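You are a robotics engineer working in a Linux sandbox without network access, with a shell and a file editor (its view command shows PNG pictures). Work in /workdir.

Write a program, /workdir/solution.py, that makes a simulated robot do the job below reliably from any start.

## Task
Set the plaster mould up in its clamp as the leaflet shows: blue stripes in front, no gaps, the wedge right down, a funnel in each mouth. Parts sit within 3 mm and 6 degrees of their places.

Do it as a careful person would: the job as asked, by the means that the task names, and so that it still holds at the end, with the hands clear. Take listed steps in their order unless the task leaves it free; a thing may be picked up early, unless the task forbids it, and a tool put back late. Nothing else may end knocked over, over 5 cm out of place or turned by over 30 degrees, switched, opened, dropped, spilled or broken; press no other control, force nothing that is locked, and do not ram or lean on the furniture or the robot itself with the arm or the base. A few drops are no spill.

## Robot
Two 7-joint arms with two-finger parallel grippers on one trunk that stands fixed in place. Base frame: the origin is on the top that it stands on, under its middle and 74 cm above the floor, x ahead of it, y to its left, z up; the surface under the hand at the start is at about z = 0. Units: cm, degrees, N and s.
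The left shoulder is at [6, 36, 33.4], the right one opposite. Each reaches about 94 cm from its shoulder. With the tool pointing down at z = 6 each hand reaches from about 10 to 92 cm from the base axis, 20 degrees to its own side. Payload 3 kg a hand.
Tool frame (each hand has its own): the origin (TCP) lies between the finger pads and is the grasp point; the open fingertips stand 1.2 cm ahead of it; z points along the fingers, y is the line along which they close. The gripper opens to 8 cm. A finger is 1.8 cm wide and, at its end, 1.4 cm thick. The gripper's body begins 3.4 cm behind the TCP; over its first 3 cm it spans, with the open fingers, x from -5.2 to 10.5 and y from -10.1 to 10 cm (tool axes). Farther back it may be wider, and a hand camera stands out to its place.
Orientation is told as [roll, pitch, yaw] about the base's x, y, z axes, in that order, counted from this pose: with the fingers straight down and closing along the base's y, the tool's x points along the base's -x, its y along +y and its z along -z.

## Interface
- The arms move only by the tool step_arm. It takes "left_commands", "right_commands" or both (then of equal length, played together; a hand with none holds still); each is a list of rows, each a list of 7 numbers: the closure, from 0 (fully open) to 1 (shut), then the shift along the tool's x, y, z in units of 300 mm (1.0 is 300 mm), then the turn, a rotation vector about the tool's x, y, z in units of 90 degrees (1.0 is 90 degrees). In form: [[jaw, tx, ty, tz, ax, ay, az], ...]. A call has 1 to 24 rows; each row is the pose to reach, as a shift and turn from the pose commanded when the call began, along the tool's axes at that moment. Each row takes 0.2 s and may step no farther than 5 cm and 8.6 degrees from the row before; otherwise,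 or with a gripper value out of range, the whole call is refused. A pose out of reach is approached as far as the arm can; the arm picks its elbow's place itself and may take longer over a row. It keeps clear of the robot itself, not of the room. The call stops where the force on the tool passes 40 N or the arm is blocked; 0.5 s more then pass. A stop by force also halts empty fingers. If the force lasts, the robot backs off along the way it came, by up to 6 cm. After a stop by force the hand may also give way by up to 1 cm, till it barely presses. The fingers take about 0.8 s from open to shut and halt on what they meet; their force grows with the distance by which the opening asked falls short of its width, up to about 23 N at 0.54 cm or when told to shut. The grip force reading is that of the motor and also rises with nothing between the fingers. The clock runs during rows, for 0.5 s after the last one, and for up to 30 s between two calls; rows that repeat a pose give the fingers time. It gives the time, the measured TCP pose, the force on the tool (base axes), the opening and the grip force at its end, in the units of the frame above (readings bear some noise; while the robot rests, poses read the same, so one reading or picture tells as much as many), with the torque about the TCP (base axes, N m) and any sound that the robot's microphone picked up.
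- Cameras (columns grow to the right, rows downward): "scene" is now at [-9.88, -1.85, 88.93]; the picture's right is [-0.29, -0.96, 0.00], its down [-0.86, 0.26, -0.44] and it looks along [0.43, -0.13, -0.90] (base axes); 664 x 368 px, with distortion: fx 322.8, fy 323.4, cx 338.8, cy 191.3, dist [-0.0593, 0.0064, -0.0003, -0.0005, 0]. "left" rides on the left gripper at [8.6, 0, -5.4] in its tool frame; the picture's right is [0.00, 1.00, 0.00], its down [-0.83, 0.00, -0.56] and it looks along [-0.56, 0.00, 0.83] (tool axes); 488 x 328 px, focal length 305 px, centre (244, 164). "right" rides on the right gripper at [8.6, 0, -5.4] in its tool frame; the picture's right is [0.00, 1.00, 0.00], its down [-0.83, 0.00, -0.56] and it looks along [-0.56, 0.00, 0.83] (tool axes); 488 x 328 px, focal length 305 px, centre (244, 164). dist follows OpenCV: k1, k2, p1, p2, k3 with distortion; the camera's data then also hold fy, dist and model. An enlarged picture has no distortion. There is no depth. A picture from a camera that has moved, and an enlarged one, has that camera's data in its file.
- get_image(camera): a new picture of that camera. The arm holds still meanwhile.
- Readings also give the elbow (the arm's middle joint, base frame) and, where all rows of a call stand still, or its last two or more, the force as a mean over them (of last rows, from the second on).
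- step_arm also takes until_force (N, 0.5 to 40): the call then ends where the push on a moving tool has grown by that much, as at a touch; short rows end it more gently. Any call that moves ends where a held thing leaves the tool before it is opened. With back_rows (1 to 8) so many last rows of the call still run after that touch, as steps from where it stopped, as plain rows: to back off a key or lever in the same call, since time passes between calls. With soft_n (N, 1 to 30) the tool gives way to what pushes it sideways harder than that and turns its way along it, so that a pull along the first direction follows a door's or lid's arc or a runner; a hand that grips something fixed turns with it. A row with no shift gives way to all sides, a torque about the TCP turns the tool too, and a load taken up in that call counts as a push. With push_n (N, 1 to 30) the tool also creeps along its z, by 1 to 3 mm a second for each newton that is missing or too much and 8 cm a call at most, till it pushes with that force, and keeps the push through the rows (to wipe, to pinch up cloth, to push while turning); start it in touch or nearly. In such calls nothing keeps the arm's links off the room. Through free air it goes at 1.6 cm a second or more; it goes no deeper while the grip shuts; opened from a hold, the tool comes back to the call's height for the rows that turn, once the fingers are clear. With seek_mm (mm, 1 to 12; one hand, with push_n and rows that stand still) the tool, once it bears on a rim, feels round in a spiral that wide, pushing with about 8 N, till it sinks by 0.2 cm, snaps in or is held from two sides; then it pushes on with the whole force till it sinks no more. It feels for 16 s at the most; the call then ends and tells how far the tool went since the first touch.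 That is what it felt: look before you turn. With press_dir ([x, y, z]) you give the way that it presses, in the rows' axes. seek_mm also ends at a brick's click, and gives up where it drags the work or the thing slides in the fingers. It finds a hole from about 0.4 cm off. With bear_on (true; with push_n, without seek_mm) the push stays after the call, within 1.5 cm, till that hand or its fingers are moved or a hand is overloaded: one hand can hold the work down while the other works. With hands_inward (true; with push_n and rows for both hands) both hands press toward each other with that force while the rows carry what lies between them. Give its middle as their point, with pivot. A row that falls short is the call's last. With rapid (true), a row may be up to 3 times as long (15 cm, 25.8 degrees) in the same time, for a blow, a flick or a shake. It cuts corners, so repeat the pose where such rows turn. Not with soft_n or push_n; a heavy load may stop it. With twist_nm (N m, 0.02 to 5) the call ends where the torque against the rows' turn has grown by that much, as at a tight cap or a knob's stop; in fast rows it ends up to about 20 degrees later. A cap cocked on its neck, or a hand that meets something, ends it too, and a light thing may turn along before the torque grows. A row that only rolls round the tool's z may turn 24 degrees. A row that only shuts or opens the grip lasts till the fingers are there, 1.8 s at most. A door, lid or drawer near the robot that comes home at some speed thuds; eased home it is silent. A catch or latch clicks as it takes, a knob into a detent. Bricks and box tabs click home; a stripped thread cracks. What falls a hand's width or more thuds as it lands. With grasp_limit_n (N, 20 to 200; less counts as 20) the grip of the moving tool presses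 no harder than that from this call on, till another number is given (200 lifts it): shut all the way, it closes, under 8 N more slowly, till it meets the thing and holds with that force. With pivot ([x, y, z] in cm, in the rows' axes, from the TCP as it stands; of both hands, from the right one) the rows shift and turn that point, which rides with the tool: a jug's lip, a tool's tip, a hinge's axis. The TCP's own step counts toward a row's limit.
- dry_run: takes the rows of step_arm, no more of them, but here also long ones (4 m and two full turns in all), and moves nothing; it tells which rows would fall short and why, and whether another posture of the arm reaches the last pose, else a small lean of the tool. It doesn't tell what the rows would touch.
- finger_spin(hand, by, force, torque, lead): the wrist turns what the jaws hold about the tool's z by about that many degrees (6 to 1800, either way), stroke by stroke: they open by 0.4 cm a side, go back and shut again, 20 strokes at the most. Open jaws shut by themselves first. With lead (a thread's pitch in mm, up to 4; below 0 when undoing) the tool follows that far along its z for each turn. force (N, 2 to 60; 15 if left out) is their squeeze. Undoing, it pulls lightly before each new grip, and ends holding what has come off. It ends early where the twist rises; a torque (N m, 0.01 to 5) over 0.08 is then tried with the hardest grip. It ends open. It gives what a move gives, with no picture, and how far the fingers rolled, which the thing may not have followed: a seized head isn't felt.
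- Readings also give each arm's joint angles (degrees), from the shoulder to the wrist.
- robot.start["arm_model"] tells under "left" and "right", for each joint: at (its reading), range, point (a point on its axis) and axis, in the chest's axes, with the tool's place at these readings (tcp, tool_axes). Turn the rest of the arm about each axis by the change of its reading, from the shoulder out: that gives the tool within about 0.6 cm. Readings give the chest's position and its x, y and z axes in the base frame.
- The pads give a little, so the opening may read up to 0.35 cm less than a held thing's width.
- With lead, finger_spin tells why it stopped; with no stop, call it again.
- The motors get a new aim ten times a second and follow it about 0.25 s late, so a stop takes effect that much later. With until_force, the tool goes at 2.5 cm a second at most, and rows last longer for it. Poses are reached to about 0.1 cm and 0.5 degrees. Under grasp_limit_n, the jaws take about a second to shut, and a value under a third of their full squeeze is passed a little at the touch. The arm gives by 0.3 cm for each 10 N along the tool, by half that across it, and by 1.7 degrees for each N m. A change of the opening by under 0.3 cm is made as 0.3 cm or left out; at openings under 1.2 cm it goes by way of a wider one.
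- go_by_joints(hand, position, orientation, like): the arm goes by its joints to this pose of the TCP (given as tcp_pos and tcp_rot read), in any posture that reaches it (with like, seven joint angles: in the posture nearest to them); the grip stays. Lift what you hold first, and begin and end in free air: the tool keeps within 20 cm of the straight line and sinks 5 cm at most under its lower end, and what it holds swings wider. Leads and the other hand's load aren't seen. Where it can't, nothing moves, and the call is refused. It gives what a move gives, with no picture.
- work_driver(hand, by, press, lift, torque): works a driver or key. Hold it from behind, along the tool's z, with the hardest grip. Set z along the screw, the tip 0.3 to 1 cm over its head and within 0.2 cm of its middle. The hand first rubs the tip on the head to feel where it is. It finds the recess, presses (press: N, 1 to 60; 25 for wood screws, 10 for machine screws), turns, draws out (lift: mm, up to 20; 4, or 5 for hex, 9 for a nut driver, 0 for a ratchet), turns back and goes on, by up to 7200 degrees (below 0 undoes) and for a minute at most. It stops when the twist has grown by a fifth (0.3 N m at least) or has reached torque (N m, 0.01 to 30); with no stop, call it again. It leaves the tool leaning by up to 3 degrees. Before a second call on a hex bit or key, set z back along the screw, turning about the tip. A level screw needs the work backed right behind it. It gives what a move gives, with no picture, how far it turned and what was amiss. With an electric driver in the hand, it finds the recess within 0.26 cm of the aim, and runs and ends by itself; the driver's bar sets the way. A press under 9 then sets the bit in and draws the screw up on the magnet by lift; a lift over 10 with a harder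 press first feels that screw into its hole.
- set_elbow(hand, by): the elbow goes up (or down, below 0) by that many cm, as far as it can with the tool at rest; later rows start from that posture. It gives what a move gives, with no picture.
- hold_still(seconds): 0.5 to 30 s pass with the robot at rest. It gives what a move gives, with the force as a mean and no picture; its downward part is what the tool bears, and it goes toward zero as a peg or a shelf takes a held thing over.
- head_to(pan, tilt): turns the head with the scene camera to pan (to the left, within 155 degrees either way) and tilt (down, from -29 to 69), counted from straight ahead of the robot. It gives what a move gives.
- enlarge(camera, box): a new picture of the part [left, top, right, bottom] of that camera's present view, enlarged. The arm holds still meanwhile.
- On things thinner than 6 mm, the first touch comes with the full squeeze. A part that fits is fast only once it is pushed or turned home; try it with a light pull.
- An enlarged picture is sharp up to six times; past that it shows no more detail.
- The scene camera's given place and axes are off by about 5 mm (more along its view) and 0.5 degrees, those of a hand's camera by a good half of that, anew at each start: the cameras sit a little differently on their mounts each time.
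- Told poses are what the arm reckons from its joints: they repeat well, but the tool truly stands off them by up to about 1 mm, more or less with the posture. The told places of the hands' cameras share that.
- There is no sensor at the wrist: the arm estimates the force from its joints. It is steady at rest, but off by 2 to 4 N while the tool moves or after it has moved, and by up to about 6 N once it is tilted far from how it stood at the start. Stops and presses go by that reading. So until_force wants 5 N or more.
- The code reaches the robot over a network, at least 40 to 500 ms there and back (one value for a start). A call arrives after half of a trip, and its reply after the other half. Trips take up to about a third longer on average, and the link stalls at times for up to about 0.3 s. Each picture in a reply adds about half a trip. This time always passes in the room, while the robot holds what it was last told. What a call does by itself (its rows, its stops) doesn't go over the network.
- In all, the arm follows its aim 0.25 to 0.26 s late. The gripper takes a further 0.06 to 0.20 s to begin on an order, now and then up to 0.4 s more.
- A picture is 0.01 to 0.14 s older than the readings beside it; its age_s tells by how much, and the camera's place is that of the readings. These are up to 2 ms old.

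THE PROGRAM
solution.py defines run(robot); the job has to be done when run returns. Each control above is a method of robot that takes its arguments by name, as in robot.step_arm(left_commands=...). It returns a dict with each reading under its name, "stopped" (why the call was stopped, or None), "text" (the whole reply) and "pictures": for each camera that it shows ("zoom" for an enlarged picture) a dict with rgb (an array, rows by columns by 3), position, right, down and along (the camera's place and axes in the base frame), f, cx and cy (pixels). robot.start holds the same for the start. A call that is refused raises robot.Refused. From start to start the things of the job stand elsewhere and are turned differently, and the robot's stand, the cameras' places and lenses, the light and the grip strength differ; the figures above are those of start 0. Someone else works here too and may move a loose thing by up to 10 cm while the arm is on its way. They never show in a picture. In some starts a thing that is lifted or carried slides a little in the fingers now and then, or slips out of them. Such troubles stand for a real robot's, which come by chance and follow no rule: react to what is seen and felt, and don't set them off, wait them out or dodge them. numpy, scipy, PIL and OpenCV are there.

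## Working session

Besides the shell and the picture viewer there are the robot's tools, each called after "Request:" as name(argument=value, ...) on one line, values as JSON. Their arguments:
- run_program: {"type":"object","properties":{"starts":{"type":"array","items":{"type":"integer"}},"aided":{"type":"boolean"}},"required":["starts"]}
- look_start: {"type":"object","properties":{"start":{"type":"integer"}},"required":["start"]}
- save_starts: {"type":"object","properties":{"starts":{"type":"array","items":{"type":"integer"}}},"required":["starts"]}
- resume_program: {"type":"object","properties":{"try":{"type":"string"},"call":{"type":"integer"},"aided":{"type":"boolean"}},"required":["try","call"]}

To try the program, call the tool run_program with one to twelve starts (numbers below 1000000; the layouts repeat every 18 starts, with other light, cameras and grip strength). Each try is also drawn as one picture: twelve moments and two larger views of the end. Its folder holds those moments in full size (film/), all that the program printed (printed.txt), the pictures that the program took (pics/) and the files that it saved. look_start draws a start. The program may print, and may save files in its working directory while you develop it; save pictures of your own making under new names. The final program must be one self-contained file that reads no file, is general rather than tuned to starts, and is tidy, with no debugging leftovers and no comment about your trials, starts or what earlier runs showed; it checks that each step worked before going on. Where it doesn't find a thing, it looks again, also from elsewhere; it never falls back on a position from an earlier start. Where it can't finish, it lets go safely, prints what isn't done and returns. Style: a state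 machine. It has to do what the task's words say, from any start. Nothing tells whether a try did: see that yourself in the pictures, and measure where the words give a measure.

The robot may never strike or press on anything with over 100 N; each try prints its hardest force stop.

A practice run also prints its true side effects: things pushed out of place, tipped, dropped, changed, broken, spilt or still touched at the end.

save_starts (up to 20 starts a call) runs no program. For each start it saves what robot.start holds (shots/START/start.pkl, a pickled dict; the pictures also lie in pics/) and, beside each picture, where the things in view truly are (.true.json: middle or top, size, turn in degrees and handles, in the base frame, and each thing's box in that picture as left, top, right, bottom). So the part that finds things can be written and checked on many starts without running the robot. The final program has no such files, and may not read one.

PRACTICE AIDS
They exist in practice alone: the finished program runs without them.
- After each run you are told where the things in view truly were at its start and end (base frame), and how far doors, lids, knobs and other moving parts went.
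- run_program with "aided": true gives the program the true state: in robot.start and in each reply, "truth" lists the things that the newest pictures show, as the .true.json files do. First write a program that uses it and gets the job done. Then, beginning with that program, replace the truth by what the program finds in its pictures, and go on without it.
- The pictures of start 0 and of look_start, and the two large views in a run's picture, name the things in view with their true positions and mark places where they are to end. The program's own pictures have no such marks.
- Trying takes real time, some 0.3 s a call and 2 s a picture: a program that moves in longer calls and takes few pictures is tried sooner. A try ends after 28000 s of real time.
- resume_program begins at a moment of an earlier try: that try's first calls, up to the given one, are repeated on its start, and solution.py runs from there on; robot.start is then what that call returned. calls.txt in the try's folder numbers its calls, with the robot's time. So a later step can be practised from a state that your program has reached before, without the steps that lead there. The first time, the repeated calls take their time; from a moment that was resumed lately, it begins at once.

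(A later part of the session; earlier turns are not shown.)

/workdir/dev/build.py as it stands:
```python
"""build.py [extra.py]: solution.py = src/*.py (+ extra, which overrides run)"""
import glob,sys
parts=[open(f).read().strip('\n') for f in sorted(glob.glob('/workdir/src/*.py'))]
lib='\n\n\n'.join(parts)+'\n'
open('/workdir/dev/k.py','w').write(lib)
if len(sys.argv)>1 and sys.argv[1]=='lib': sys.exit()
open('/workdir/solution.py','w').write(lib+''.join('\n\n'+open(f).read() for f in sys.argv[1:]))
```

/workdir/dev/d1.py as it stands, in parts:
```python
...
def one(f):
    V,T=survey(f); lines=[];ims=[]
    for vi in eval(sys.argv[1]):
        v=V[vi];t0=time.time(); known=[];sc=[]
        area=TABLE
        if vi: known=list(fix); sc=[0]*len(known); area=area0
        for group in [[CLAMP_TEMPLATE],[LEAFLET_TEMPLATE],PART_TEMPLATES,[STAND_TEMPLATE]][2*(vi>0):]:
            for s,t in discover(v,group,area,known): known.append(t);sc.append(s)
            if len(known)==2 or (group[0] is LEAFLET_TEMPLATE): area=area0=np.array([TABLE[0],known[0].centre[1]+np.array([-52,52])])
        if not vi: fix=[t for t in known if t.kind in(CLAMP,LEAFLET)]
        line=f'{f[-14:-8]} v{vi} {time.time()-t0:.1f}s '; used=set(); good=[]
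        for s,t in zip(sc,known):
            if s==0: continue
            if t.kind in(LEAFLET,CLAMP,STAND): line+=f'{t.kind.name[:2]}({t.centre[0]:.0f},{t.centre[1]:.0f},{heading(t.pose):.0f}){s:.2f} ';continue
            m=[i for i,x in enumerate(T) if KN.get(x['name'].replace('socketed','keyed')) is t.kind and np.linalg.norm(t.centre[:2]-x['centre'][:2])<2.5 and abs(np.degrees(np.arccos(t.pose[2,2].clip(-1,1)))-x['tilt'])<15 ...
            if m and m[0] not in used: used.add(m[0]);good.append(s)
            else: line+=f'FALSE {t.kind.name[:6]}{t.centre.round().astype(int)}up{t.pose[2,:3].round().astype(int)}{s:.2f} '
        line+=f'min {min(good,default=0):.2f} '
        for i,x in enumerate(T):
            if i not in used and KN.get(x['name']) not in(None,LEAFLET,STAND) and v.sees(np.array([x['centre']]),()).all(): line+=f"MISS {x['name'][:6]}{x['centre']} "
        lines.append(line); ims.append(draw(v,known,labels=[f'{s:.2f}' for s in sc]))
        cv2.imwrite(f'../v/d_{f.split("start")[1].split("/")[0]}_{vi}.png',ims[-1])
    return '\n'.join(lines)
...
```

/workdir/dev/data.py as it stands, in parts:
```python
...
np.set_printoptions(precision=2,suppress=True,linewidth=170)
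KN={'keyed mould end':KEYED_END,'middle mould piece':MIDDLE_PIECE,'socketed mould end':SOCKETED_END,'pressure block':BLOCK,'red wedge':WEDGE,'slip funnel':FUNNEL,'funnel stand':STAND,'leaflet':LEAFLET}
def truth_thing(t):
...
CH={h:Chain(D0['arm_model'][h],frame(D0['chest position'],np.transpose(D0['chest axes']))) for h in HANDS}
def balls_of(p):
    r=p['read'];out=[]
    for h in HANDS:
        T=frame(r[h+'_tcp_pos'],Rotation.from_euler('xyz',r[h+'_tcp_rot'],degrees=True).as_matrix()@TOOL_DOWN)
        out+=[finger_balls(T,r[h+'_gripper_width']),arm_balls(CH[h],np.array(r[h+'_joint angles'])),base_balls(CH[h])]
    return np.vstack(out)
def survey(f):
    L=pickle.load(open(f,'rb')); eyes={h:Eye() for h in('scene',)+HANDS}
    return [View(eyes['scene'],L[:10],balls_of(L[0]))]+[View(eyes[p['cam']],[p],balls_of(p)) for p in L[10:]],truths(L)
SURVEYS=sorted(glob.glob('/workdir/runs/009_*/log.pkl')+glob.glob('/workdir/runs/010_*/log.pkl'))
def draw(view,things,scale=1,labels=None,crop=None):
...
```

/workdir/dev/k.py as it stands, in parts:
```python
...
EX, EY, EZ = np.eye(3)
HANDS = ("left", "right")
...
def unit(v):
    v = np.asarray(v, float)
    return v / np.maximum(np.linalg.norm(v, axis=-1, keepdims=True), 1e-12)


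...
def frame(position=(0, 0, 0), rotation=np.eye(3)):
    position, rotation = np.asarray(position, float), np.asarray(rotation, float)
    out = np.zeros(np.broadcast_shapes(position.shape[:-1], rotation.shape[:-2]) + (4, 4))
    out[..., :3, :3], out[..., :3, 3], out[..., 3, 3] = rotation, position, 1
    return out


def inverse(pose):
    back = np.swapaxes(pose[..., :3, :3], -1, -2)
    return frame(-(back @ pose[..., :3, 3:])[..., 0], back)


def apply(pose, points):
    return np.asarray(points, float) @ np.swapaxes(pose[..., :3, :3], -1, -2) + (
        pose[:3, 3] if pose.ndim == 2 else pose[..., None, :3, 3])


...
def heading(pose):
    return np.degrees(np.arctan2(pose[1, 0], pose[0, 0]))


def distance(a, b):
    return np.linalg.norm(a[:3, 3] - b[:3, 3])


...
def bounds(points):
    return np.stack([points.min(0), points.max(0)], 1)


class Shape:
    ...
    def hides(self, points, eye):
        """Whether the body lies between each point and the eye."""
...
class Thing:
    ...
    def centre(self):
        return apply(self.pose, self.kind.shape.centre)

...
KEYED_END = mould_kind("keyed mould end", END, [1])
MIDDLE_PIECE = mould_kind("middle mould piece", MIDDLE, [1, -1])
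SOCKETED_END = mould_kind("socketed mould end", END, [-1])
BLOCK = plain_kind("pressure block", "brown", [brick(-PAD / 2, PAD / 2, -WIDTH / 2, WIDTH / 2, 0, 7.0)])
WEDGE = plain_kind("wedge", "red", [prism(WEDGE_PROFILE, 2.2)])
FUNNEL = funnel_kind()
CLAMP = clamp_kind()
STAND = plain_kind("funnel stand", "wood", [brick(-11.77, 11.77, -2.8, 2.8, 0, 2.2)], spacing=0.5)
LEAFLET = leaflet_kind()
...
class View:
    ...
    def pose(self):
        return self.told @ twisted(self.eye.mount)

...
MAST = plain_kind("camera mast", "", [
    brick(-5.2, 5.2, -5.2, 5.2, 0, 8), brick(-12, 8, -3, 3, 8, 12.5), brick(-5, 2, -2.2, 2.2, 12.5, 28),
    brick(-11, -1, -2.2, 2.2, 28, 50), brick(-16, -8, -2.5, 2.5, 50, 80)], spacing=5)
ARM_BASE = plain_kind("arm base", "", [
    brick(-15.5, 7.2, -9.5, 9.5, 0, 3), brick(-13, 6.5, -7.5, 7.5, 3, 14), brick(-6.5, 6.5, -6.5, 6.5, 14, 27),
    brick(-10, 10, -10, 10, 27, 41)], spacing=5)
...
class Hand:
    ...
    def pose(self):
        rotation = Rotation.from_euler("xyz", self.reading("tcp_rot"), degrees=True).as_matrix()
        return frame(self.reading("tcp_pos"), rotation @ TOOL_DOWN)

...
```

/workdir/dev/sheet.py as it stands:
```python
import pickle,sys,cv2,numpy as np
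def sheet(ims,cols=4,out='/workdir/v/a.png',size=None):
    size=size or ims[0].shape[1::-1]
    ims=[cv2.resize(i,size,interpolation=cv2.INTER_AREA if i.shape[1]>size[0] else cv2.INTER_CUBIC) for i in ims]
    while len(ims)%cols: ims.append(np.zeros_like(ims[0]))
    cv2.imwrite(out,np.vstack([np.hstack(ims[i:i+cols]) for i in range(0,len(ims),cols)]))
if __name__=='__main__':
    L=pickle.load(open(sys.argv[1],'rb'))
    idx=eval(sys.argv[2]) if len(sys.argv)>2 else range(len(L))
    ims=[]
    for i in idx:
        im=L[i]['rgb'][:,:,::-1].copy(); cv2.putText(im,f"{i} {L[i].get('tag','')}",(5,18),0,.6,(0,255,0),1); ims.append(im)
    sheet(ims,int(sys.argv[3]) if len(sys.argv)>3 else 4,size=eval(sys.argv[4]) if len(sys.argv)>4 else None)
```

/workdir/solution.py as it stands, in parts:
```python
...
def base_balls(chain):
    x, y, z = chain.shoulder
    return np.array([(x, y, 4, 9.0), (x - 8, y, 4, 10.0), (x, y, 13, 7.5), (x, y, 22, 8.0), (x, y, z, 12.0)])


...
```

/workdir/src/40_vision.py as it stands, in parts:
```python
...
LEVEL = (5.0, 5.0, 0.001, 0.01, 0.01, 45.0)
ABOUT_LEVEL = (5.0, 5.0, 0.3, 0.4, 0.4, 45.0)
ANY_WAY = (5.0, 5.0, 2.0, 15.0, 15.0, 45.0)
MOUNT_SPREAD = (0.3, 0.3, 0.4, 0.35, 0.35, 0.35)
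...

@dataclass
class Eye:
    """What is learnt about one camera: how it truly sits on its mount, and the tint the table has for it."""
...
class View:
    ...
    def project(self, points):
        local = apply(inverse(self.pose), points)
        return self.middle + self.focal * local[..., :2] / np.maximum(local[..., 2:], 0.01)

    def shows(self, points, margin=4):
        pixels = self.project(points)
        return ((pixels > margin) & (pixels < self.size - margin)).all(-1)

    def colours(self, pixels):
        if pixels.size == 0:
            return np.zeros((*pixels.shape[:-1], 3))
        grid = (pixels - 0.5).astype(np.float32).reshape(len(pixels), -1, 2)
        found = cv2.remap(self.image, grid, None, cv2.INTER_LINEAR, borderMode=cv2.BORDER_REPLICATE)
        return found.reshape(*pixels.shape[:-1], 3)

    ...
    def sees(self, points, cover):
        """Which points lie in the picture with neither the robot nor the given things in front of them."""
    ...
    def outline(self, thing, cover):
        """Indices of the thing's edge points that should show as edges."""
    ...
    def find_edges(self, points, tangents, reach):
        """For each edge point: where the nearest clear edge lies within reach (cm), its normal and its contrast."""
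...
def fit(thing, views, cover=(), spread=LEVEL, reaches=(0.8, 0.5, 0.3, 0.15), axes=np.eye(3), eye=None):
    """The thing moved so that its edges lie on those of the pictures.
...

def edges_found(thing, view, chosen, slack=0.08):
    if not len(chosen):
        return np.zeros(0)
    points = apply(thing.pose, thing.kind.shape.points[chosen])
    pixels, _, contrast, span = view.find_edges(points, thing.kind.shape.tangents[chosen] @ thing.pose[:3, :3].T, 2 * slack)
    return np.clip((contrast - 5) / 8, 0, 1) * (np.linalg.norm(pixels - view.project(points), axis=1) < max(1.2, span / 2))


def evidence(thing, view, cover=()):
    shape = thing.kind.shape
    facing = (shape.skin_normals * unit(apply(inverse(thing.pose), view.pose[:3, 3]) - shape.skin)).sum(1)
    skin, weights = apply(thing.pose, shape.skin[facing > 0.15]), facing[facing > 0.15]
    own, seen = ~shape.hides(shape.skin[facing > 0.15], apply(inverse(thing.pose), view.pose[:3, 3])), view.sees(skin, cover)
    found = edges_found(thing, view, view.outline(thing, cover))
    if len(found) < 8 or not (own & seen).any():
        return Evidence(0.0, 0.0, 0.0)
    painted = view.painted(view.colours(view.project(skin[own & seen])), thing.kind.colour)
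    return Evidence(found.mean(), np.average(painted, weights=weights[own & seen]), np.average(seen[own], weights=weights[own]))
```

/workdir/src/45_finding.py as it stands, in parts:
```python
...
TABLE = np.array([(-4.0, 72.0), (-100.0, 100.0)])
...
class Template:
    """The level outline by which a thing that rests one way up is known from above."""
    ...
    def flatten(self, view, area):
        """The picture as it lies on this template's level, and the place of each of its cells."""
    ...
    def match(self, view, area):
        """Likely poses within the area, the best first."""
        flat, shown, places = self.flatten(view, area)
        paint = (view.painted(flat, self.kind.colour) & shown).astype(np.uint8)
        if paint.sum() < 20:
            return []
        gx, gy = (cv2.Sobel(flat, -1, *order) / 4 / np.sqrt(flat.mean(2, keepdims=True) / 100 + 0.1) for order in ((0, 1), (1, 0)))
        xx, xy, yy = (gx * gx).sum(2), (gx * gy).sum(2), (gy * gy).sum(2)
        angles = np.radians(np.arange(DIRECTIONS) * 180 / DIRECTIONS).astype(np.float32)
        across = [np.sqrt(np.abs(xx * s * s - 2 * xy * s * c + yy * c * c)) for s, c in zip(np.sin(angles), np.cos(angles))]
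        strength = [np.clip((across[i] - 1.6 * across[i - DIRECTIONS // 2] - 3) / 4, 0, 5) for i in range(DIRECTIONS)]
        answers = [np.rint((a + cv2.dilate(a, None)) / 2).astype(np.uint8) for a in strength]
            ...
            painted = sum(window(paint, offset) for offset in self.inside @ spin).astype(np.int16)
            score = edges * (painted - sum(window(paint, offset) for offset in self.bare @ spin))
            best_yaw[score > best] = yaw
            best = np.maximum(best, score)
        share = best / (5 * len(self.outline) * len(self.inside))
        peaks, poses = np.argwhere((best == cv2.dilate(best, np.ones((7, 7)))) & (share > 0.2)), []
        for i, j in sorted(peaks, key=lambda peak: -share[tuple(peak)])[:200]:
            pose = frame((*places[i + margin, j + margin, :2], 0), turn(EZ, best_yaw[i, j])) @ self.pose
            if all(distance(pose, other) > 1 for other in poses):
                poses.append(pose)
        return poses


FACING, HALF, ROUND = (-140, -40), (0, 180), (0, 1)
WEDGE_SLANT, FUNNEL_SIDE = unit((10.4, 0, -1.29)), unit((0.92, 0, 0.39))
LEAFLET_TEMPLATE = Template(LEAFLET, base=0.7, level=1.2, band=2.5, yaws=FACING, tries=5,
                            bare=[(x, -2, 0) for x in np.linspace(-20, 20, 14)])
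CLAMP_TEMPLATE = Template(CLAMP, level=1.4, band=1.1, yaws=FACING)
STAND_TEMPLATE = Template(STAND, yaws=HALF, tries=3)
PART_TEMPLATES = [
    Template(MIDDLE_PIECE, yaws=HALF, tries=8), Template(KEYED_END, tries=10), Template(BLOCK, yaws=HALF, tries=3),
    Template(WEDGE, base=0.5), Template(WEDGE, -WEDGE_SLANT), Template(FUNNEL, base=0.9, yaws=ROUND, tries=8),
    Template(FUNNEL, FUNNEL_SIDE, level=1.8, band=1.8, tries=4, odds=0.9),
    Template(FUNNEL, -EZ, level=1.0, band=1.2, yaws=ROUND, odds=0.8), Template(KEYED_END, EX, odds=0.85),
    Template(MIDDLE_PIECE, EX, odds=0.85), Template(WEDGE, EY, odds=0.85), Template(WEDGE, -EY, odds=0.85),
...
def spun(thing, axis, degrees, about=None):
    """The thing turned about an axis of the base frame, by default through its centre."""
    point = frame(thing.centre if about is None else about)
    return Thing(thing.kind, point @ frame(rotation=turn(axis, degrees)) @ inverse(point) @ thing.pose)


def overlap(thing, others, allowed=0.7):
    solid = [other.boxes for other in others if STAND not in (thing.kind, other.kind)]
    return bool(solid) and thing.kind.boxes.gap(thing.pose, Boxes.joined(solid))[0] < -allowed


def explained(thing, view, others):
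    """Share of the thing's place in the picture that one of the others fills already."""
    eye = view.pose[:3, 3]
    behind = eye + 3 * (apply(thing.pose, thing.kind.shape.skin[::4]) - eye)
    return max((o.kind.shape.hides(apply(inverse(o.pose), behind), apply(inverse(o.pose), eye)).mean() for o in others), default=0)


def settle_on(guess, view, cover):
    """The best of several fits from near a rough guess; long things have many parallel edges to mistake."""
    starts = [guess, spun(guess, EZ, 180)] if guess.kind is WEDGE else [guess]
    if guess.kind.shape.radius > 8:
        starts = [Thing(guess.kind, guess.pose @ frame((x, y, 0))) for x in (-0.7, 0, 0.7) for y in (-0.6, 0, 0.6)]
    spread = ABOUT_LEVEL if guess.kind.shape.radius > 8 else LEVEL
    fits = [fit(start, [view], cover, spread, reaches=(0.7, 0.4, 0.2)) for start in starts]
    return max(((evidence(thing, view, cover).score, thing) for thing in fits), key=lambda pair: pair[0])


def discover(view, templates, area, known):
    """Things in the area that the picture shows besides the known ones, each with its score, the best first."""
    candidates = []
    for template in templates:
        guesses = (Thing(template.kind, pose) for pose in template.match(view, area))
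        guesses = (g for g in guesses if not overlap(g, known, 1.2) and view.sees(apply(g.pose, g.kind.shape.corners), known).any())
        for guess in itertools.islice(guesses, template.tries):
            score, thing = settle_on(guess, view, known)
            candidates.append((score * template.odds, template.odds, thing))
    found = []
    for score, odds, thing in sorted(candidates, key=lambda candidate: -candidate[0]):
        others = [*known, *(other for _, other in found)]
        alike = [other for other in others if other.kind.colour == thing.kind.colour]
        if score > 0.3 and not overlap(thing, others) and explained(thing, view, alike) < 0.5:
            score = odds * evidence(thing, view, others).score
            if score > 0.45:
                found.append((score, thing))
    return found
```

```bash
cd /workdir && cat dev/xlib.py ls_truth.py; cat dev/c2.py
```

```text
import numpy as np, pickle
from scipy.spatial.transform import Rotation as Rot
R0=np.diag([-1.,1,-1])
def Rrpy(r): return Rot.from_euler('xyz',r,degrees=True).as_matrix()@R0
class X:
    def __init__(s,robot):
        s.r=robot; s.last=robot.start; s.jaw={'left':0,'right':0}; s.log=[]
    def pose(s,h): return np.array(s.last[h+'_tcp_pos']),Rrpy(s.last[h+'_tcp_rot'])
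    def step(s,h,rows,**k):
        s.last=s.r.step_arm(**{h+'_commands':[[float(v) for v in r] for r in rows]},**k)
        if s.last['stopped']: print('STOP',s.last['stopped'])
        return s.last
    def move(s,h,p,R=None,step=4.0,**k):
        for it in range(4):
            p0,Rc=s.pose(h)
            if R is None: R=Rc
            d=Rc.T@(np.array(p,float)-p0); w=Rot.from_matrix(Rc.T@R).as_rotvec(degrees=True)
            n=max(1,int(np.ceil(max(np.linalg.norm(d)/step,np.linalg.norm(w)/8.3))))
            rows=[[s.jaw[h],*(d*(i+1)/n/30),*(w*(i+1)/n/90)] for i in range(min(n,24))]
            r=s.step(h,rows,**k)
            if n<=24 or r['stopped']: return r
    def grip(s,h,w,**k):
        s.jaw[h]=1-w/8
        return s.step(h,[[s.jaw[h],0,0,0,0,0,0]]*2,**k)
    def pic(s,cam,box=None,tag=''):
        r=s.r.enlarge(camera=cam,box=box) if box else s.r.get_image(camera=cam)
        p=dict(list(r['pictures'].values())[0]); p['cam']=cam; p['tag']=tag; p['truth']=r.get('truth')
        p['read']={k:v for k,v in s.last.items() if k not in('pictures','truth','text')}
        s.log.append(p); return p
    def save(s,n='log.pkl'): pickle.dump(s.log,open(n,'wb'))
    def brief(s,h):
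        l=s.last; return f"{l['clock']} {l[h+'_tcp_pos']} {l[h+'_tcp_rot']} F{l[h+'_force']} T{l[h+'_wrist_torque']} w{l[h+'_gripper_width']} g{l[h+'_grasp_force']} q{l[h+'_joint angles']}"
import json,glob,pickle
for s in range(18):
    th={}
    for c in ['scene','left','right']:
        for t in json.load(open(f'shots/{s}/pics/000_{c}.true.json'))['things']:
            th[(t['name'],tuple(t['centre']))]=t
    d=pickle.load(open(f'shots/{s}/start.pkl','rb'))
    print('== start',s,d['left_tcp_pos'],d['right_tcp_pos'],d['head pan, tilt'],d['chest position'],d['pictures']['scene']['position'])
    for t in th.values():
        print('  ',t['name'],t['centre'],t['size'],t['yaw'],t['tilt'],t['foot_top_z'],{k:v for k,v in t.items() if k not in('name','centre','size','yaw','tilt','foot_top_z','box')} or '')
from data import *
S={}
CL={19:(39.4,5.6),34:(39.4,5.6)}
import json
for f in SURVEYS:
    s=int(f.split('start')[1].split('/')[0])
    V,T=survey(f)
    for c in('scene','left','right'):
        T+=[t for t in json.load(open(f'../shots/{s%18}/pics/000_{c}.true.json'))['things'] if t['name'] in('leaflet','funnel stand') and not any(o['name']==t['name'] and abs(o['centre'][1]-t['centre'][1])<2 for o in T)]
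    th=[x for x in map(truth_thing,T) if x]
    if s in CL: th.append(Thing(CLAMP,frame((*CL[s],0),turn(EZ,-90))))
    for vi,v in enumerate(V):
        for t in th:
            cover=[o for o in th if o is not t]
            if not v.shows(t.centre): continue
            g=fit(t,[v],cover,reaches=(1.2,.8,.5,.3,.15)); e=evidence(g,v,cover)
            if e.in_sight<.4: continue
            S.setdefault(('ev',t.kind.name),[]).append([e.edges,e.paint,distance(g.pose,t.pose)])
            if e.edges<.45: continue
            sh=t.kind.shape;P=apply(g.pose,sh.skin);N=sh.skin_normals@g.pose[:3,:3].T
            ok=((N*unit(v.pose[:3,3]-P)).sum(1)>.2)&v.sees(P,[g]+cover)
            for top in(0,1):
                m=ok&((N[:,2]>.7)==top)
                if m.sum()>10: S.setdefault((t.kind.colour,top),[]).extend(tint(v.colours(v.project(P[m])))-v.eye.table)
            if t.kind in(KEYED_END,MIDDLE_PIECE,SOCKETED_END):
                P=apply(g.pose,[(x,-2.8,STRIPE) for x in(-1,-.5,0,.5,1)]); c=-g.pose[:3,1]@unit(v.pose[:3,3]-P[0])
                if c>.15 and v.sees(P,cover).all(): S.setdefault(('blue',int(c>.3)),[]).extend(tint(v.colours(v.project(P)))-v.eye.table)
        G=np.stack(np.meshgrid(np.arange(18,46.),np.arange(-30,25.),[0]),-1).reshape(-1,3);G=G[v.sees(G,th)]
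        if len(G)>300 and s in CL: S.setdefault(('table',0),[]).extend((tint(v.colours(v.project(G)))-v.eye.table))
for k in sorted(S,key=str):
    a=np.array(S[k]); print(k,len(a),*[np.percentile(a[:,i],[3,15,50,85,97]) for i in range(a.shape[1])])
```

```bash
cd /workdir && python3 dev/sheet.py runs/006_start10/log.pkl "[3,4,5,6,7,8,9,10,11,13,14,15]" 3 "(488,328)"
```

```text
(no output)
```

View /workdir/v/a.png

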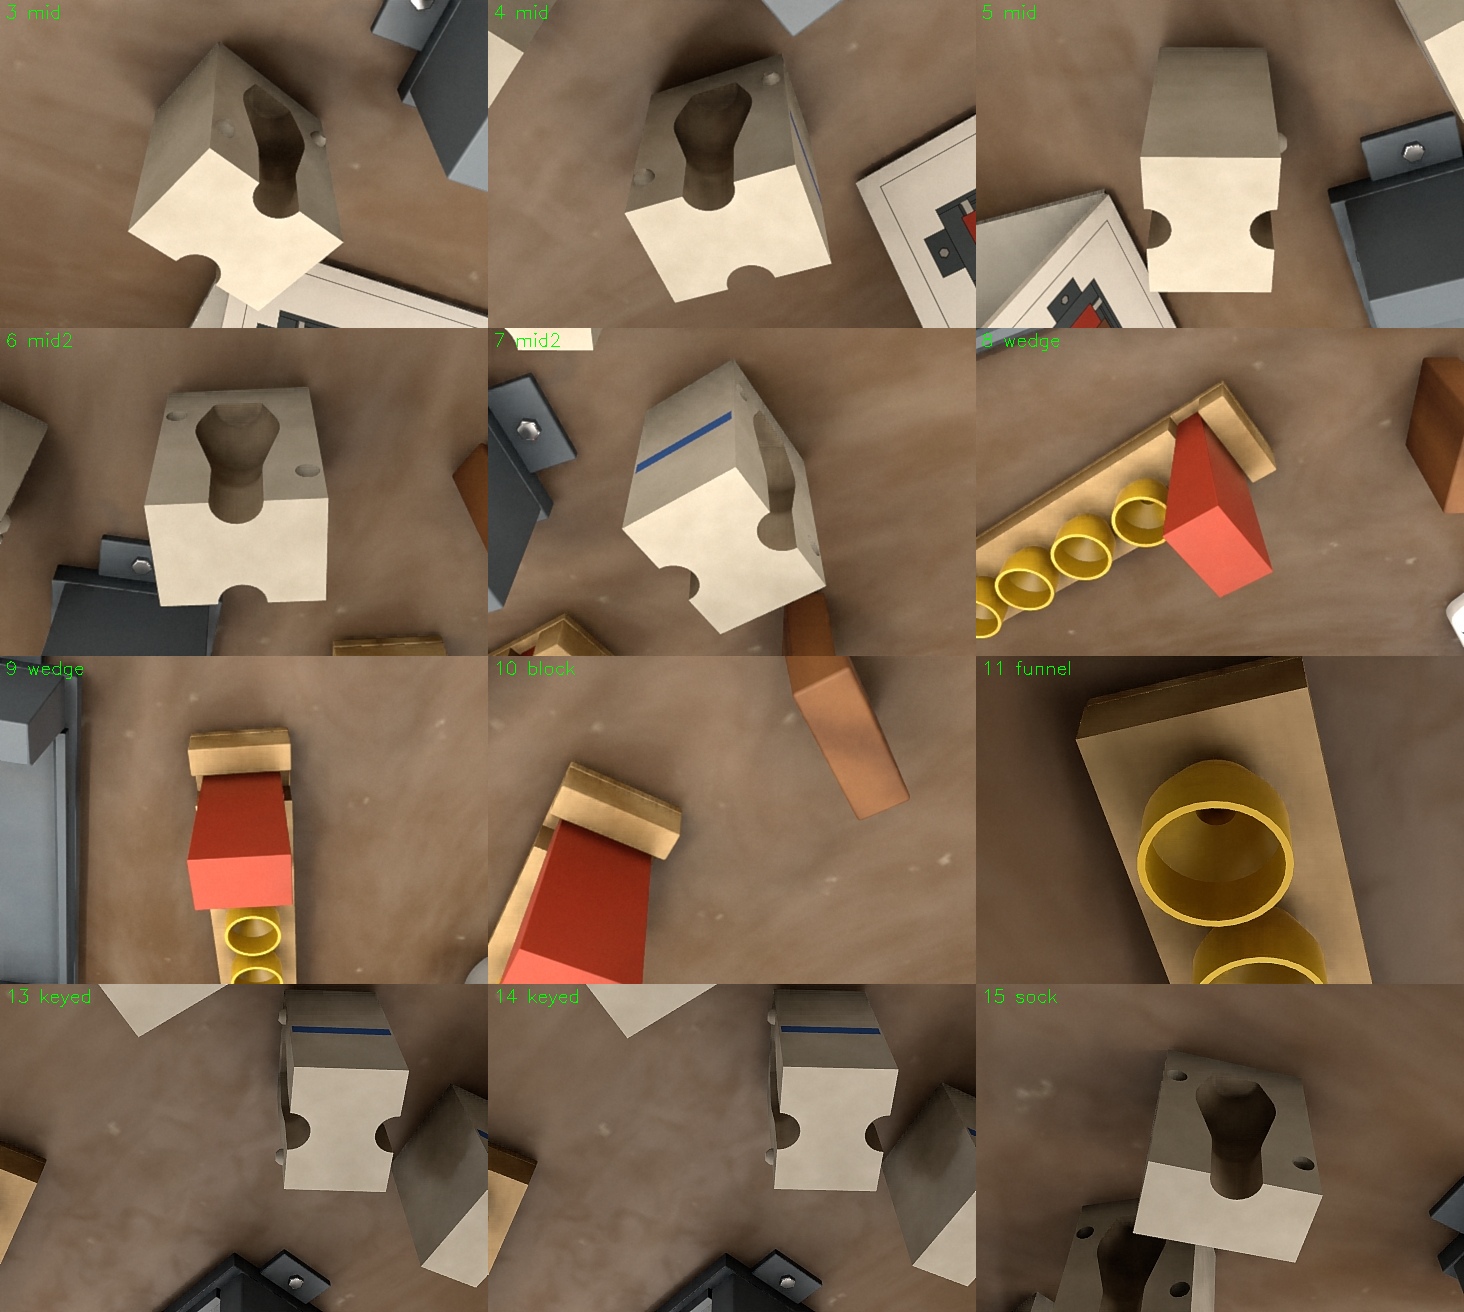

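```bash
cd /workdir && python3 - <<'E'
import re
p='dev/data.py'; s=open(p).read(); s=s.replace(",base_balls(CH[h])]","]")
s+='''
FIX=[Thing(MAST,frame())]+[Thing(ARM_BASE,frame((*CH[h].shoulder[:2],0))) for h in HANDS]
def start_of(f): return int(f.split('start')[1].split('/')[0])
'''
open(p,'w').write(s)
p='src/45_finding.py'; s=open(p).read()
s=s.replace("yaws=FACING, tries=5,","yaws=FACING, tries=12,").replace("if all(distance(pose, other) > 1 for other in poses):","if all(distance(pose, other) > max(1.0, self.radius / 10) for other in poses):")
open(p,'w').write(s)
E
cat > dev/d3.py <<'E'
from data import *
def one(f):
    V,T=survey(f); v=V[0]; known=list(FIX); t0=time.time()
    (s,clamp),*_=discover(v,[CLAMP_TEMPLATE],TABLE,known); known.append(clamp)
    c=clamp.centre
    L=discover(v,[LEAFLET_TEMPLATE],np.array([(c[0],72),c[1]+np.array([-35,35])]),known); known+=[t for _,t in L[:1]]
    area=np.array([TABLE[0],c[1]+np.array([-52,52])])
    P=discover(v,PART_TEMPLATES,area,known); known+=[t for _,t in P]
    S=discover(v,[STAND_TEMPLATE],area,known); known+=[t for _,t in S[:1]]
    I=inverse(clamp.pose); line=f'{start_of(f)%18:2d} {time.time()-t0:.0f}s clamp({c[0]:.0f},{c[1]:.0f},{heading(clamp.pose):.0f}) '
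    for s,t in L+S: p=apply(I,t.pose[:3,3]); line+=f'{t.kind.name[:2]}({p[0]:.1f},{p[1]:.1f},{heading(I@t.pose):.0f}){s:.2f} '
    tr=[x for x in T if KN.get(x['name']) not in(None,LEAFLET,STAND)]
    pts=apply(I,[x['centre'] for x in tr]); line+=f'parts x{pts[:,0].min():.0f}..{pts[:,0].max():.0f} y{pts[:,1].min():.0f}..{pts[:,1].max():.0f} n={len(P)}/{len(tr)} '
    oth=[x for x in T if KN.get(x['name']) is None]
    if oth: line+=f"other ymin {min(x['centre'][1]-max(x['size'][:2])/2 for x in oth)-c[1]:.0f} top {max(x['foot_top_z'][1] for x in oth):.0f} "
    used=set()
    for s,t in P:
        m=[i for i,x in enumerate(tr) if KN.get(x['name'].replace('socketed','keyed')) is t.kind and np.linalg.norm(t.centre[:2]-x['centre'][:2])<2.5 and abs(np.degrees(np.arccos(t.pose[2,2].clip(-1,1)))-x['tilt'])<15]
        if m and m[0] not in used: used.add(m[0])
        else: line+=f'FALSE {t.kind.name[:6]}{t.centre.round().astype(int)}up{t.pose[2,:3].round().astype(int)}{s:.2f} '
    for i,x in enumerate(tr):
        if i not in used: line+=f"MISS {x['name'][:6]}{x['centre']} "
    return line,(start_of(f)%18,[(t.kind.name,t.pose) for t in known[3:]],T)
from multiprocessing import Pool
out={}
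with Pool(2) as p:
    for r,(k,th,T) in p.imap(one,SURVEYS): print(r); out[k]=(th,T)
pickle.dump(out,open('scenes.pkl','wb'))
E
python3 dev/build.py lib && cd dev && OMP_NUM_THREADS=1 python3 d3.py
```

```text
 0 9s clamp(40,-17,-90) le(14.8,14.8,1)0.95 fu(17.1,-11.0,178)0.52 parts x-11..43 y-21..9 n=10/11 other ymin 64 top 5 FALSE funnel[ 30 -23   2]up[ 0  0 -1]0.51 MISS middle[20.5, -43.7, 3.9] MISS slip f[28.7, -21.2, 2.9] 
 4 9s clamp(39,-46,-90) le(9.2,15.0,-1)0.89 fu(4.2,-14.3,-166)0.69 parts x-19..48 y-29..11 n=8/11 other ymin 62 top 5 FALSE wedge[ 35 -60   6]up[0 0 1]0.50 MISS middle[20.3, -74.4, 3.9] MISS middle[10.9, -52.0, 3.9] MISS slip f[25.2, -38.6, 2.9] MISS slip f[26.4, -43.1, 2.9] 
 1 10s clamp(40,-5,-90) le(10.6,6.2,6)0.99 fu(12.4,-12.0,-180)0.86 parts x-19..44 y-25..10 n=11/11 other ymin -76 top 8 
 2 9s clamp(40,3,-90) le(9.5,11.4,2)0.90 fu(16.8,-11.9,-159)0.78 parts x-18..47 y-22..7 n=11/11 other ymin -75 top 8 FALSE funnel[25  8  1]up[1 0 0]0.64 MISS slip f[23.9, 9.2, 2.9] 
 3 9s clamp(39,-10,-90) le(8.3,15.1,3)0.83 fu(12.4,-12.0,180)0.96 parts x-23..45 y-16..10 n=11/11 other ymin 62 top 4 
 5 10s clamp(39,-6,-89) le(4.6,16.9,-3)0.86 fu(3.2,-8.9,172)0.92 parts x-14..44 y-22..11 n=11/11 other ymin -76 top 8 
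 6 9s clamp(40,-6,-90) le(22.3,12.0,-10)0.88 fu(9.4,-12.5,-167)0.89 parts x-23..52 y-23..5 n=10/11 other ymin -76 top 8 MISS pressu[24.2, -46.4, 3.5] 
 7 9s clamp(40,-11,-89) le(8.0,15.2,1)0.89 fu(25.9,-9.2,-177)0.95 parts x-24..39 y-20..10 n=10/11 other ymin 62 top 4 MISS middle[20.2, -38.8, 3.9] 
 8 9s clamp(39,-6,-89) le(15.0,15.6,2)0.83 fu(13.9,-10.8,175)0.90 parts x-3..42 y-20..12 n=11/11 other ymin -76 top 8 FALSE funnel[30 -9  1]up[1 0 0]0.57 MISS slip f[28.7, -8.3, 2.9] 
 9 10s clamp(35,-13,-88) le(1.7,11.7,-3)0.94 fu(13.1,-9.9,-170)0.95 parts x-22..33 y-13..7 n=11/11 
11 10s clamp(40,4,-91) le(2.8,12.6,-8)0.99 fu(16.3,-16.2,164)0.99 parts x-9..47 y-31..1 n=10/11 other ymin -76 top 8 MISS middle[9.0, 8.1, 3.9] 
13 10s clamp(39,-6,-90) le(7.0,14.4,-0)0.90 fu(18.5,-9.8,-173)0.94 parts x-12..48 y-23..18 n=11/11 other ymin -75 top 8 FALSE funnel[30 -9  2]up[ 0  0 -1]0.53 MISS slip f[29.0, -8.2, 2.9] 
14 10s clamp(34,-7,-90) le(20.2,11.1,-1)0.91 fu(12.4,-11.2,-179)0.90 parts x-8..43 y-23..4 n=11/11 other ymin -75 top 8 
16 10s clamp(40,-6,-90) le(12.3,14.2,-0)0.68 fu(12.0,-12.6,-174)0.84 parts x-16..46 y-22..9 n=11/11 other ymin -75 top 8 FALSE keyed [ 67 -31   4]up[0 0 1]0.57 MISS middle[28.3, -40.7, 3.9] 
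```

```bash
cd /workdir/dev && cat > d4.py <<'E'
from data import *
SC=pickle.load(open('scenes.pkl','rb'))
KK={k.name:k for k in(KEYED_END,MIDDLE_PIECE,SOCKETED_END,BLOCK,WEDGE,FUNNEL,CLAMP,STAND,LEAFLET)}
if __name__=='__main__':
    ims=[]
    for f in SURVEYS:
        k=start_of(f)%18
        if k in eval(sys.argv[1]):
            V,T=survey(f); th=[Thing(KK[n],p) for n,p in SC[k][0]]; c=th[0].centre
            ims.append(draw(V[0],th,crop=[(0,c[1]-55,0),(0,c[1]+45,0),(65,c[1]-55,0),(65,c[1]+45,0)]))
    sheet(ims,2,size=(900,600))
E
python3 d4.py "[0,4,7,16]"
```

```text
(no output)
```

View /workdir/v/a.png

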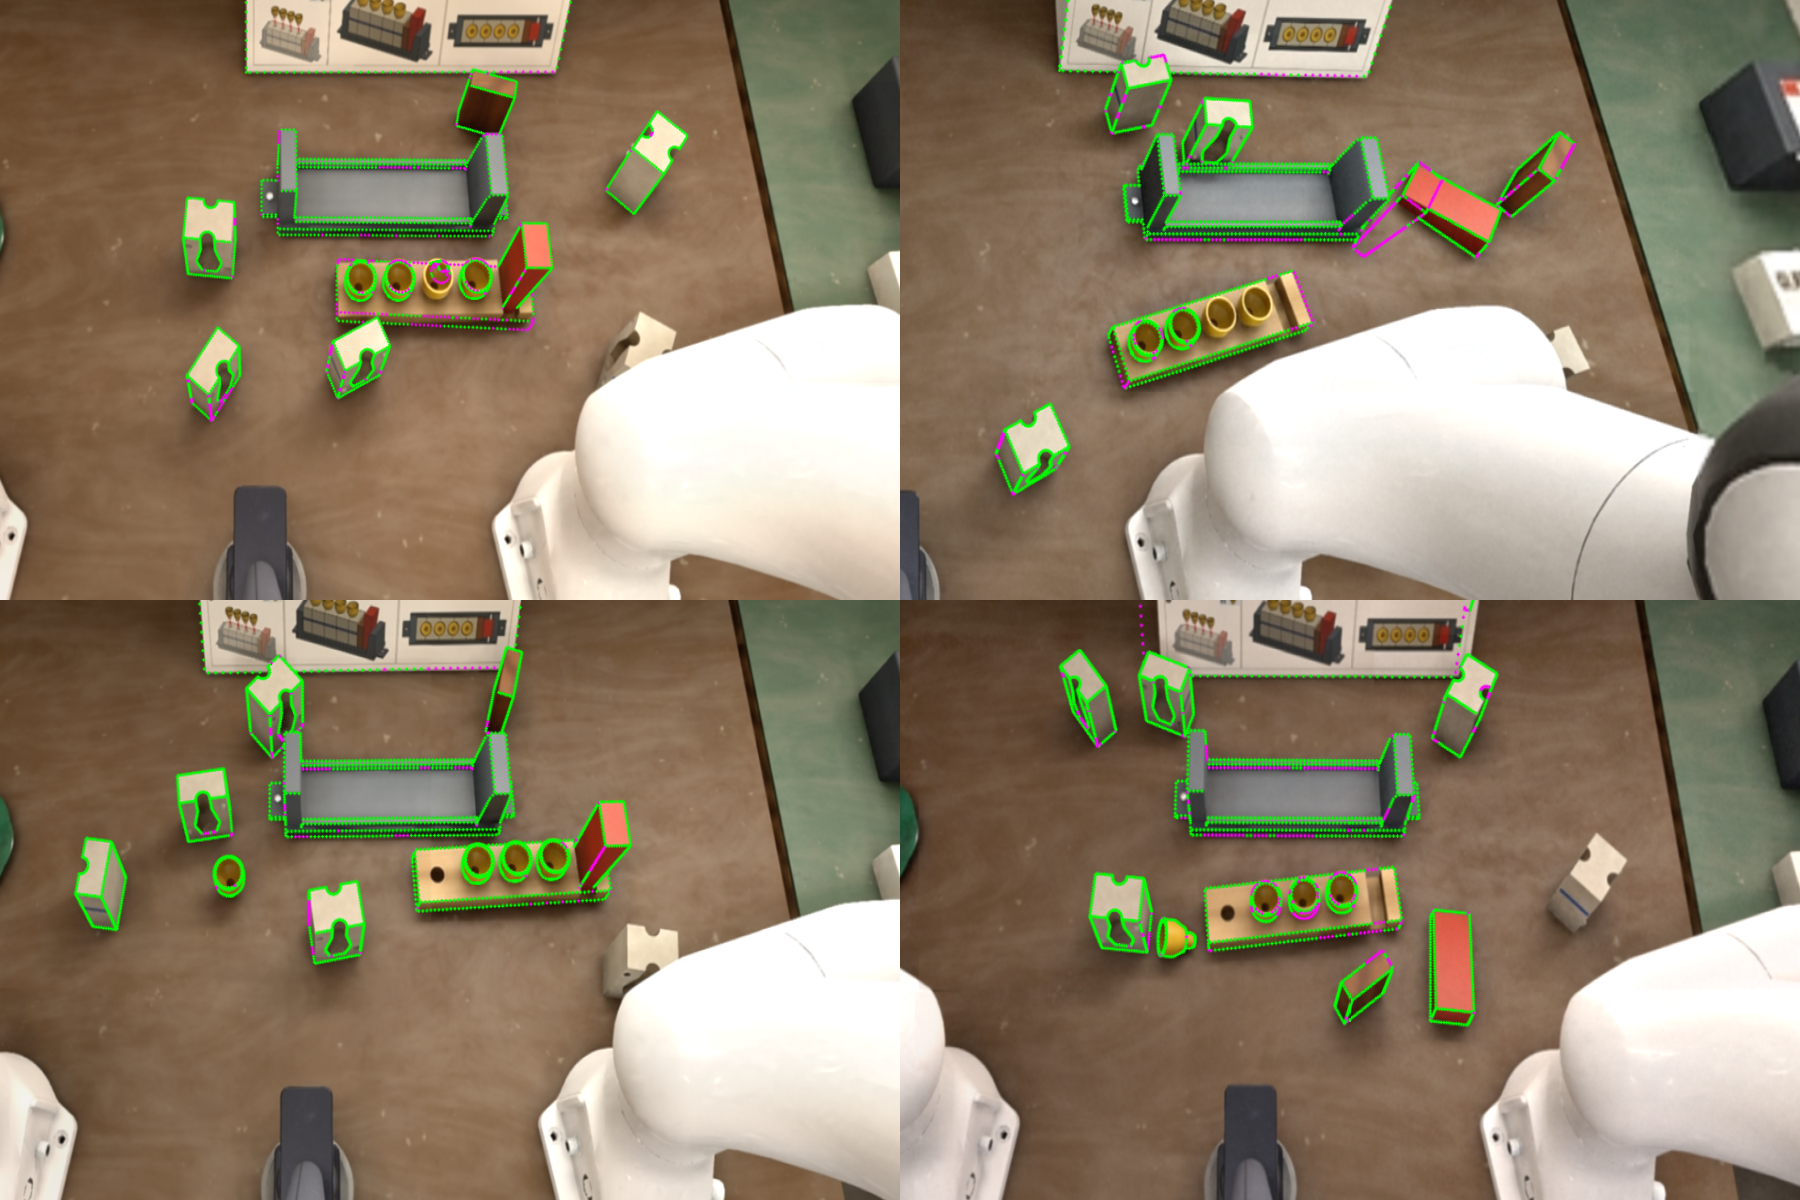

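```bash
cd /workdir && python3 - <<'E'
p='src/40_vision.py'; s=open(p).read()
i=s.index('@dataclass\nclass Evidence'); 
s=s[:i]+'''def edges_found(thing, view, chosen, slack=0.08):
    """For each chosen edge point of the thing, from 0 to 1, whether the picture has an edge there."""
    if not len(chosen):
        return np.zeros(0)
    points = apply(thing.pose, thing.kind.shape.points[chosen])
    pixels, _, contrast, span = view.find_edges(points, thing.kind.shape.tangents[chosen] @ thing.pose[:3, :3].T, 2 * slack)
    return np.clip((contrast - 5) / 8, 0, 1) * (np.linalg.norm(pixels - view.project(points), axis=1) < max(1.2, span / 2))


def evidence(thing, view, cover):
    """How well the thing's edges and paint agree with the picture, and the share of it that should be in sight."""
    shape, eye = thing.kind.shape, apply(inverse(thing.pose), view.pose[:3, 3])
    facing = (shape.skin_normals * unit(eye - shape.skin)).sum(1)
    front = (facing > 0.15) & ~shape.hides(shape.skin, eye)
    skin, weights = apply(thing.pose, shape.skin[front]), facing[front]
    seen, found = view.sees(skin, cover), edges_found(thing, view, view.outline(thing, cover))
    if len(found) < 8 or not seen.any():
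        return 0.0, 0.0
    painted = np.average(view.painted(view.colours(view.project(skin[seen])), thing.kind.colour), weights=weights[seen])
    return found.mean() * min(1.0, painted / 0.7), np.average(seen, weights=weights)


def agreement(thing, views, cover, enough=0.5):
    """How well the pictures show the thing at its place or very near it, from 0 to 1."""
    views = [view for view in views if view.shows(apply(thing.pose, thing.kind.shape.skin[::10])).any()]
    rated = [evidence(fit(thing, [view], cover, NEARBY, (0.4, 0.2)), view, cover) for view in views]
    in_sight = sum(share for _, share in rated)
    return sum(score * share for score, share in rated) / max(in_sight, (enough * in_sight) ** 0.5, 1e-6)
'''
s=s.replace("ANY_WAY = (","NEARBY = (0.2, 0.2, 0.001, 0.01, 0.01, 1.0)\nANY_WAY = (")
open(p,'w').write(s)
p='src/45_finding.py'; s=open(p).read()
i=s.index('def explained')
s=s[:i]+'''def settle_on(guess, view, cover):
    """The best of several fits from near a rough guess; long things have many parallel edges to mistake."""
    starts = [guess, spun(guess, EZ, 180)] if guess.kind is WEDGE else [guess]
    if guess.kind.shape.radius > 8:
        starts = [Thing(guess.kind, guess.pose @ frame((x, y, 0))) for x in (-1, 0, 1) for y in (-0.6, 0, 0.6)]
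    spread = ABOUT_LEVEL if guess.kind.shape.radius > 8 else LEVEL
    fits = [fit(start, [view], cover, spread, reaches=(0.7, 0.4, 0.2)) for start in starts]
    return max(((evidence(thing, view, cover)[0], thing) for thing in fits), key=lambda pair: pair[0])


def discover(views, wanted, area, known):
    """The wanted kinds of things, at most as often as they are listed, that the pictures show in the area."""
    candidates, wanted, found = [], list(wanted), []
    for view, template in itertools.product(views, [template for template in TEMPLATES if template.kind in wanted]):
        guesses = (Thing(template.kind, pose) for pose in template.match(view, area))
        guesses = (g for g in guesses if not overlap(g, known, 1.2) and view.sees(apply(g.pose, g.kind.shape.corners), known).any())
        for guess in itertools.islice(guesses, template.tries):
            score, thing = settle_on(guess, view, known)
            if score > 0.35:
                candidates.append((template.odds * agreement(thing, views, known), template.odds, thing))
    for score, odds, thing in sorted(candidates, key=lambda candidate: -candidate[0]):
        others = known + found
        if score > 0.3 and thing.kind in wanted and not overlap(thing, others):
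            if odds * agreement(thing, views, others, enough=0.3 * len(views) ** 0.5) > 0.45:
                wanted.remove(thing.kind)
                found.append(thing)
    return found
'''
s=s.replace('''LEAFLET_TEMPLATE = Template(LEAFLET, base=0.7, level=1.2, band=2.5, yaws=FACING, tries=12,
                            bare=[(x, -2, 0) for x in np.linspace(-20, 20, 14)])
CLAMP_TEMPLATE = Template(CLAMP, level=1.4, band=1.1, yaws=FACING)
STAND_TEMPLATE = Template(STAND, yaws=HALF, tries=3)
PART_TEMPLATES = [
''','''TEMPLATES = [
    Template(LEAFLET, base=0.7, level=1.2, band=2.5, yaws=FACING, tries=8, bare=[(x, -2, 0) for x in np.linspace(-20, 20, 14)]),
    Template(CLAMP, level=1.4, band=1.1, yaws=FACING), Template(STAND, yaws=HALF),
''')
s=s.replace('''        flat, shown, places = self.flatten(view, area)
''','''        area = view.footprint(area, self.level)
        if area is None:
            return []
        flat, shown, places = self.flatten(view, area)
''')
open(p,'w').write(s)
p='src/40_vision.py'; s=open(p).read()
s=s.replace('''    def colours(self, pixels):''','''    def footprint(self, area, level):
        """The bounds of that part of an area on a level which lies in the picture, or None."""
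        places = np.stack(np.meshgrid(*(np.linspace(low, high, 40) for low, high in area), [level]), -1).reshape(-1, 3)
        shown = places[self.shows(places), :2]
        return bounds(shown) if len(shown) else None

    def colours(self, pixels):''')
open(p,'w').write(s)
p='dev/data.py'; s=open(p).read()
s+='''
PARTS=[KEYED_END]*2+[MIDDLE_PIECE]*3+[BLOCK,WEDGE]+[FUNNEL]*4
'''
open(p,'w').write(s)
E
cat > dev/d3.py <<'E'
from data import *
def one(f):
    V,T=survey(f); v=V[0]; known=list(FIX); t0=time.time()
    clamp,=discover([v],[CLAMP],TABLE,known)
    cs=[]
    for h in HANDS:
        hv=[x for x in V[1:] if x.eye is V[1 if h=='left' else -1].eye]
        if h=='right' and V[1].eye is V[-1].eye: continue
        for x in hv:
            pass
    hv=[x for x in V[1:] if x.shows(clamp.centre)]
    c0=max((settle_on(clamp,x,known) for x in hv),key=lambda p:p[0])[1]
    clamp=fit(c0,hv,known,LEVEL)
    for e in {id(x.eye):x.eye for x in V}.values():
        vs=[x for x in V if x.eye is e and x.shows(clamp.centre)]
        if vs: fit(clamp,vs,known,[1e-3]*6,(1.5,1,.8,.5,.3,.15),eye=e)
    known.append(clamp); c=clamp.centre
    known+=discover([v],[LEAFLET],np.array([(c[0],72),c[1]+np.array([-35,35])]),known)
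    area=np.array([TABLE[0],c[1]+np.array([-52,52])])
    P=discover(V,PARTS,area,known); known+=P
    known+=discover(V,[STAND],area,known)
    I=inverse(clamp.pose); line=f'{start_of(f)%18:2d} {time.time()-t0:.0f}s '
    sc=lambda t: agreement(t,V,[o for o in known if o is not t])
    for t in known[3:]:
        if t.kind in(CLAMP,LEAFLET,STAND): line+=f'{t.kind.name[:2]}{sc(t):.2f} '
    tr=[x for x in T if KN.get(x['name']) not in(None,LEAFLET,STAND)]
    line+=f'n={len(P)} '
    used=set();good=[];err=[]
    for t in P:
        m=[i for i,x in enumerate(tr) if KN.get(x['name'].replace('socketed','keyed')) is t.kind and np.linalg.norm(t.centre[:2]-x['centre'][:2])<2.5 and abs(np.degrees(np.arccos(t.pose[2,2].clip(-1,1)))-x['tilt'])<15]
        if m and m[0] not in used: used.add(m[0]); good.append(sc(t)); err.append(np.linalg.norm(t.centre[:2]-tr[m[0]]['centre'][:2]))
        else: line+=f'FALSE {t.kind.name[:6]}{t.centre.round().astype(int)}up{t.pose[2,:3].round().astype(int)}{sc(t):.2f} '
    line+=f'min {min(good):.2f} err {max(err):.1f} '
    for i,x in enumerate(tr):
        if i not in used: line+=f"MISS {x['name'][:6]}{x['centre']} "
    return line,(start_of(f)%18,[(t.kind.name,t.pose) for t in known[3:]],T)
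from multiprocessing import Pool
out={}
with Pool(2) as p:
    for r,(k,th,T) in p.imap(one,SURVEYS): print(r); out[k]=(th,T)
pickle.dump(out,open('scenes.pkl','wb'))
E
python3 dev/build.py lib && cd dev && OMP_NUM_THREADS=1 python3 d3.py
```

```text
 0 30s cl0.78 le0.95 fu0.88 n=11 min 0.48 err 2.0 
 4 25s cl0.79 le0.86 fu0.98 n=11 min 0.75 err 0.7 
 1 32s cl0.83 le0.97 fu0.84 n=11 min 0.74 err 0.5 
 2 31s cl0.86 le0.92 fu0.83 n=11 min 0.70 err 0.6 
 3 29s cl0.78 le0.82 fu0.98 n=11 min 0.78 err 0.4 
 5 30s cl0.87 le0.77 fu0.90 n=11 min 0.79 err 0.5 
 6 33s cl0.83 le0.87 fu0.91 n=11 min 0.68 err 0.9 
 7 30s cl0.80 le0.90 fu0.95 n=11 min 0.61 err 0.7 
 8 31s cl0.71 le0.86 fu0.68 n=11 min 0.57 err 1.0 
 9 33s cl0.77 le0.95 fu0.81 n=11 min 0.77 err 0.7 
11 29s cl0.83 le0.99 fu0.83 n=11 min 0.77 err 0.6 
13 29s cl0.91 le0.82 fu0.97 n=11 min 0.70 err 0.6 
14 31s cl0.84 le0.94 fu0.94 n=11 min 0.62 err 0.5 
16 30s cl0.73 le0.71 fu0.92 n=11 min 0.78 err 0.5 
```

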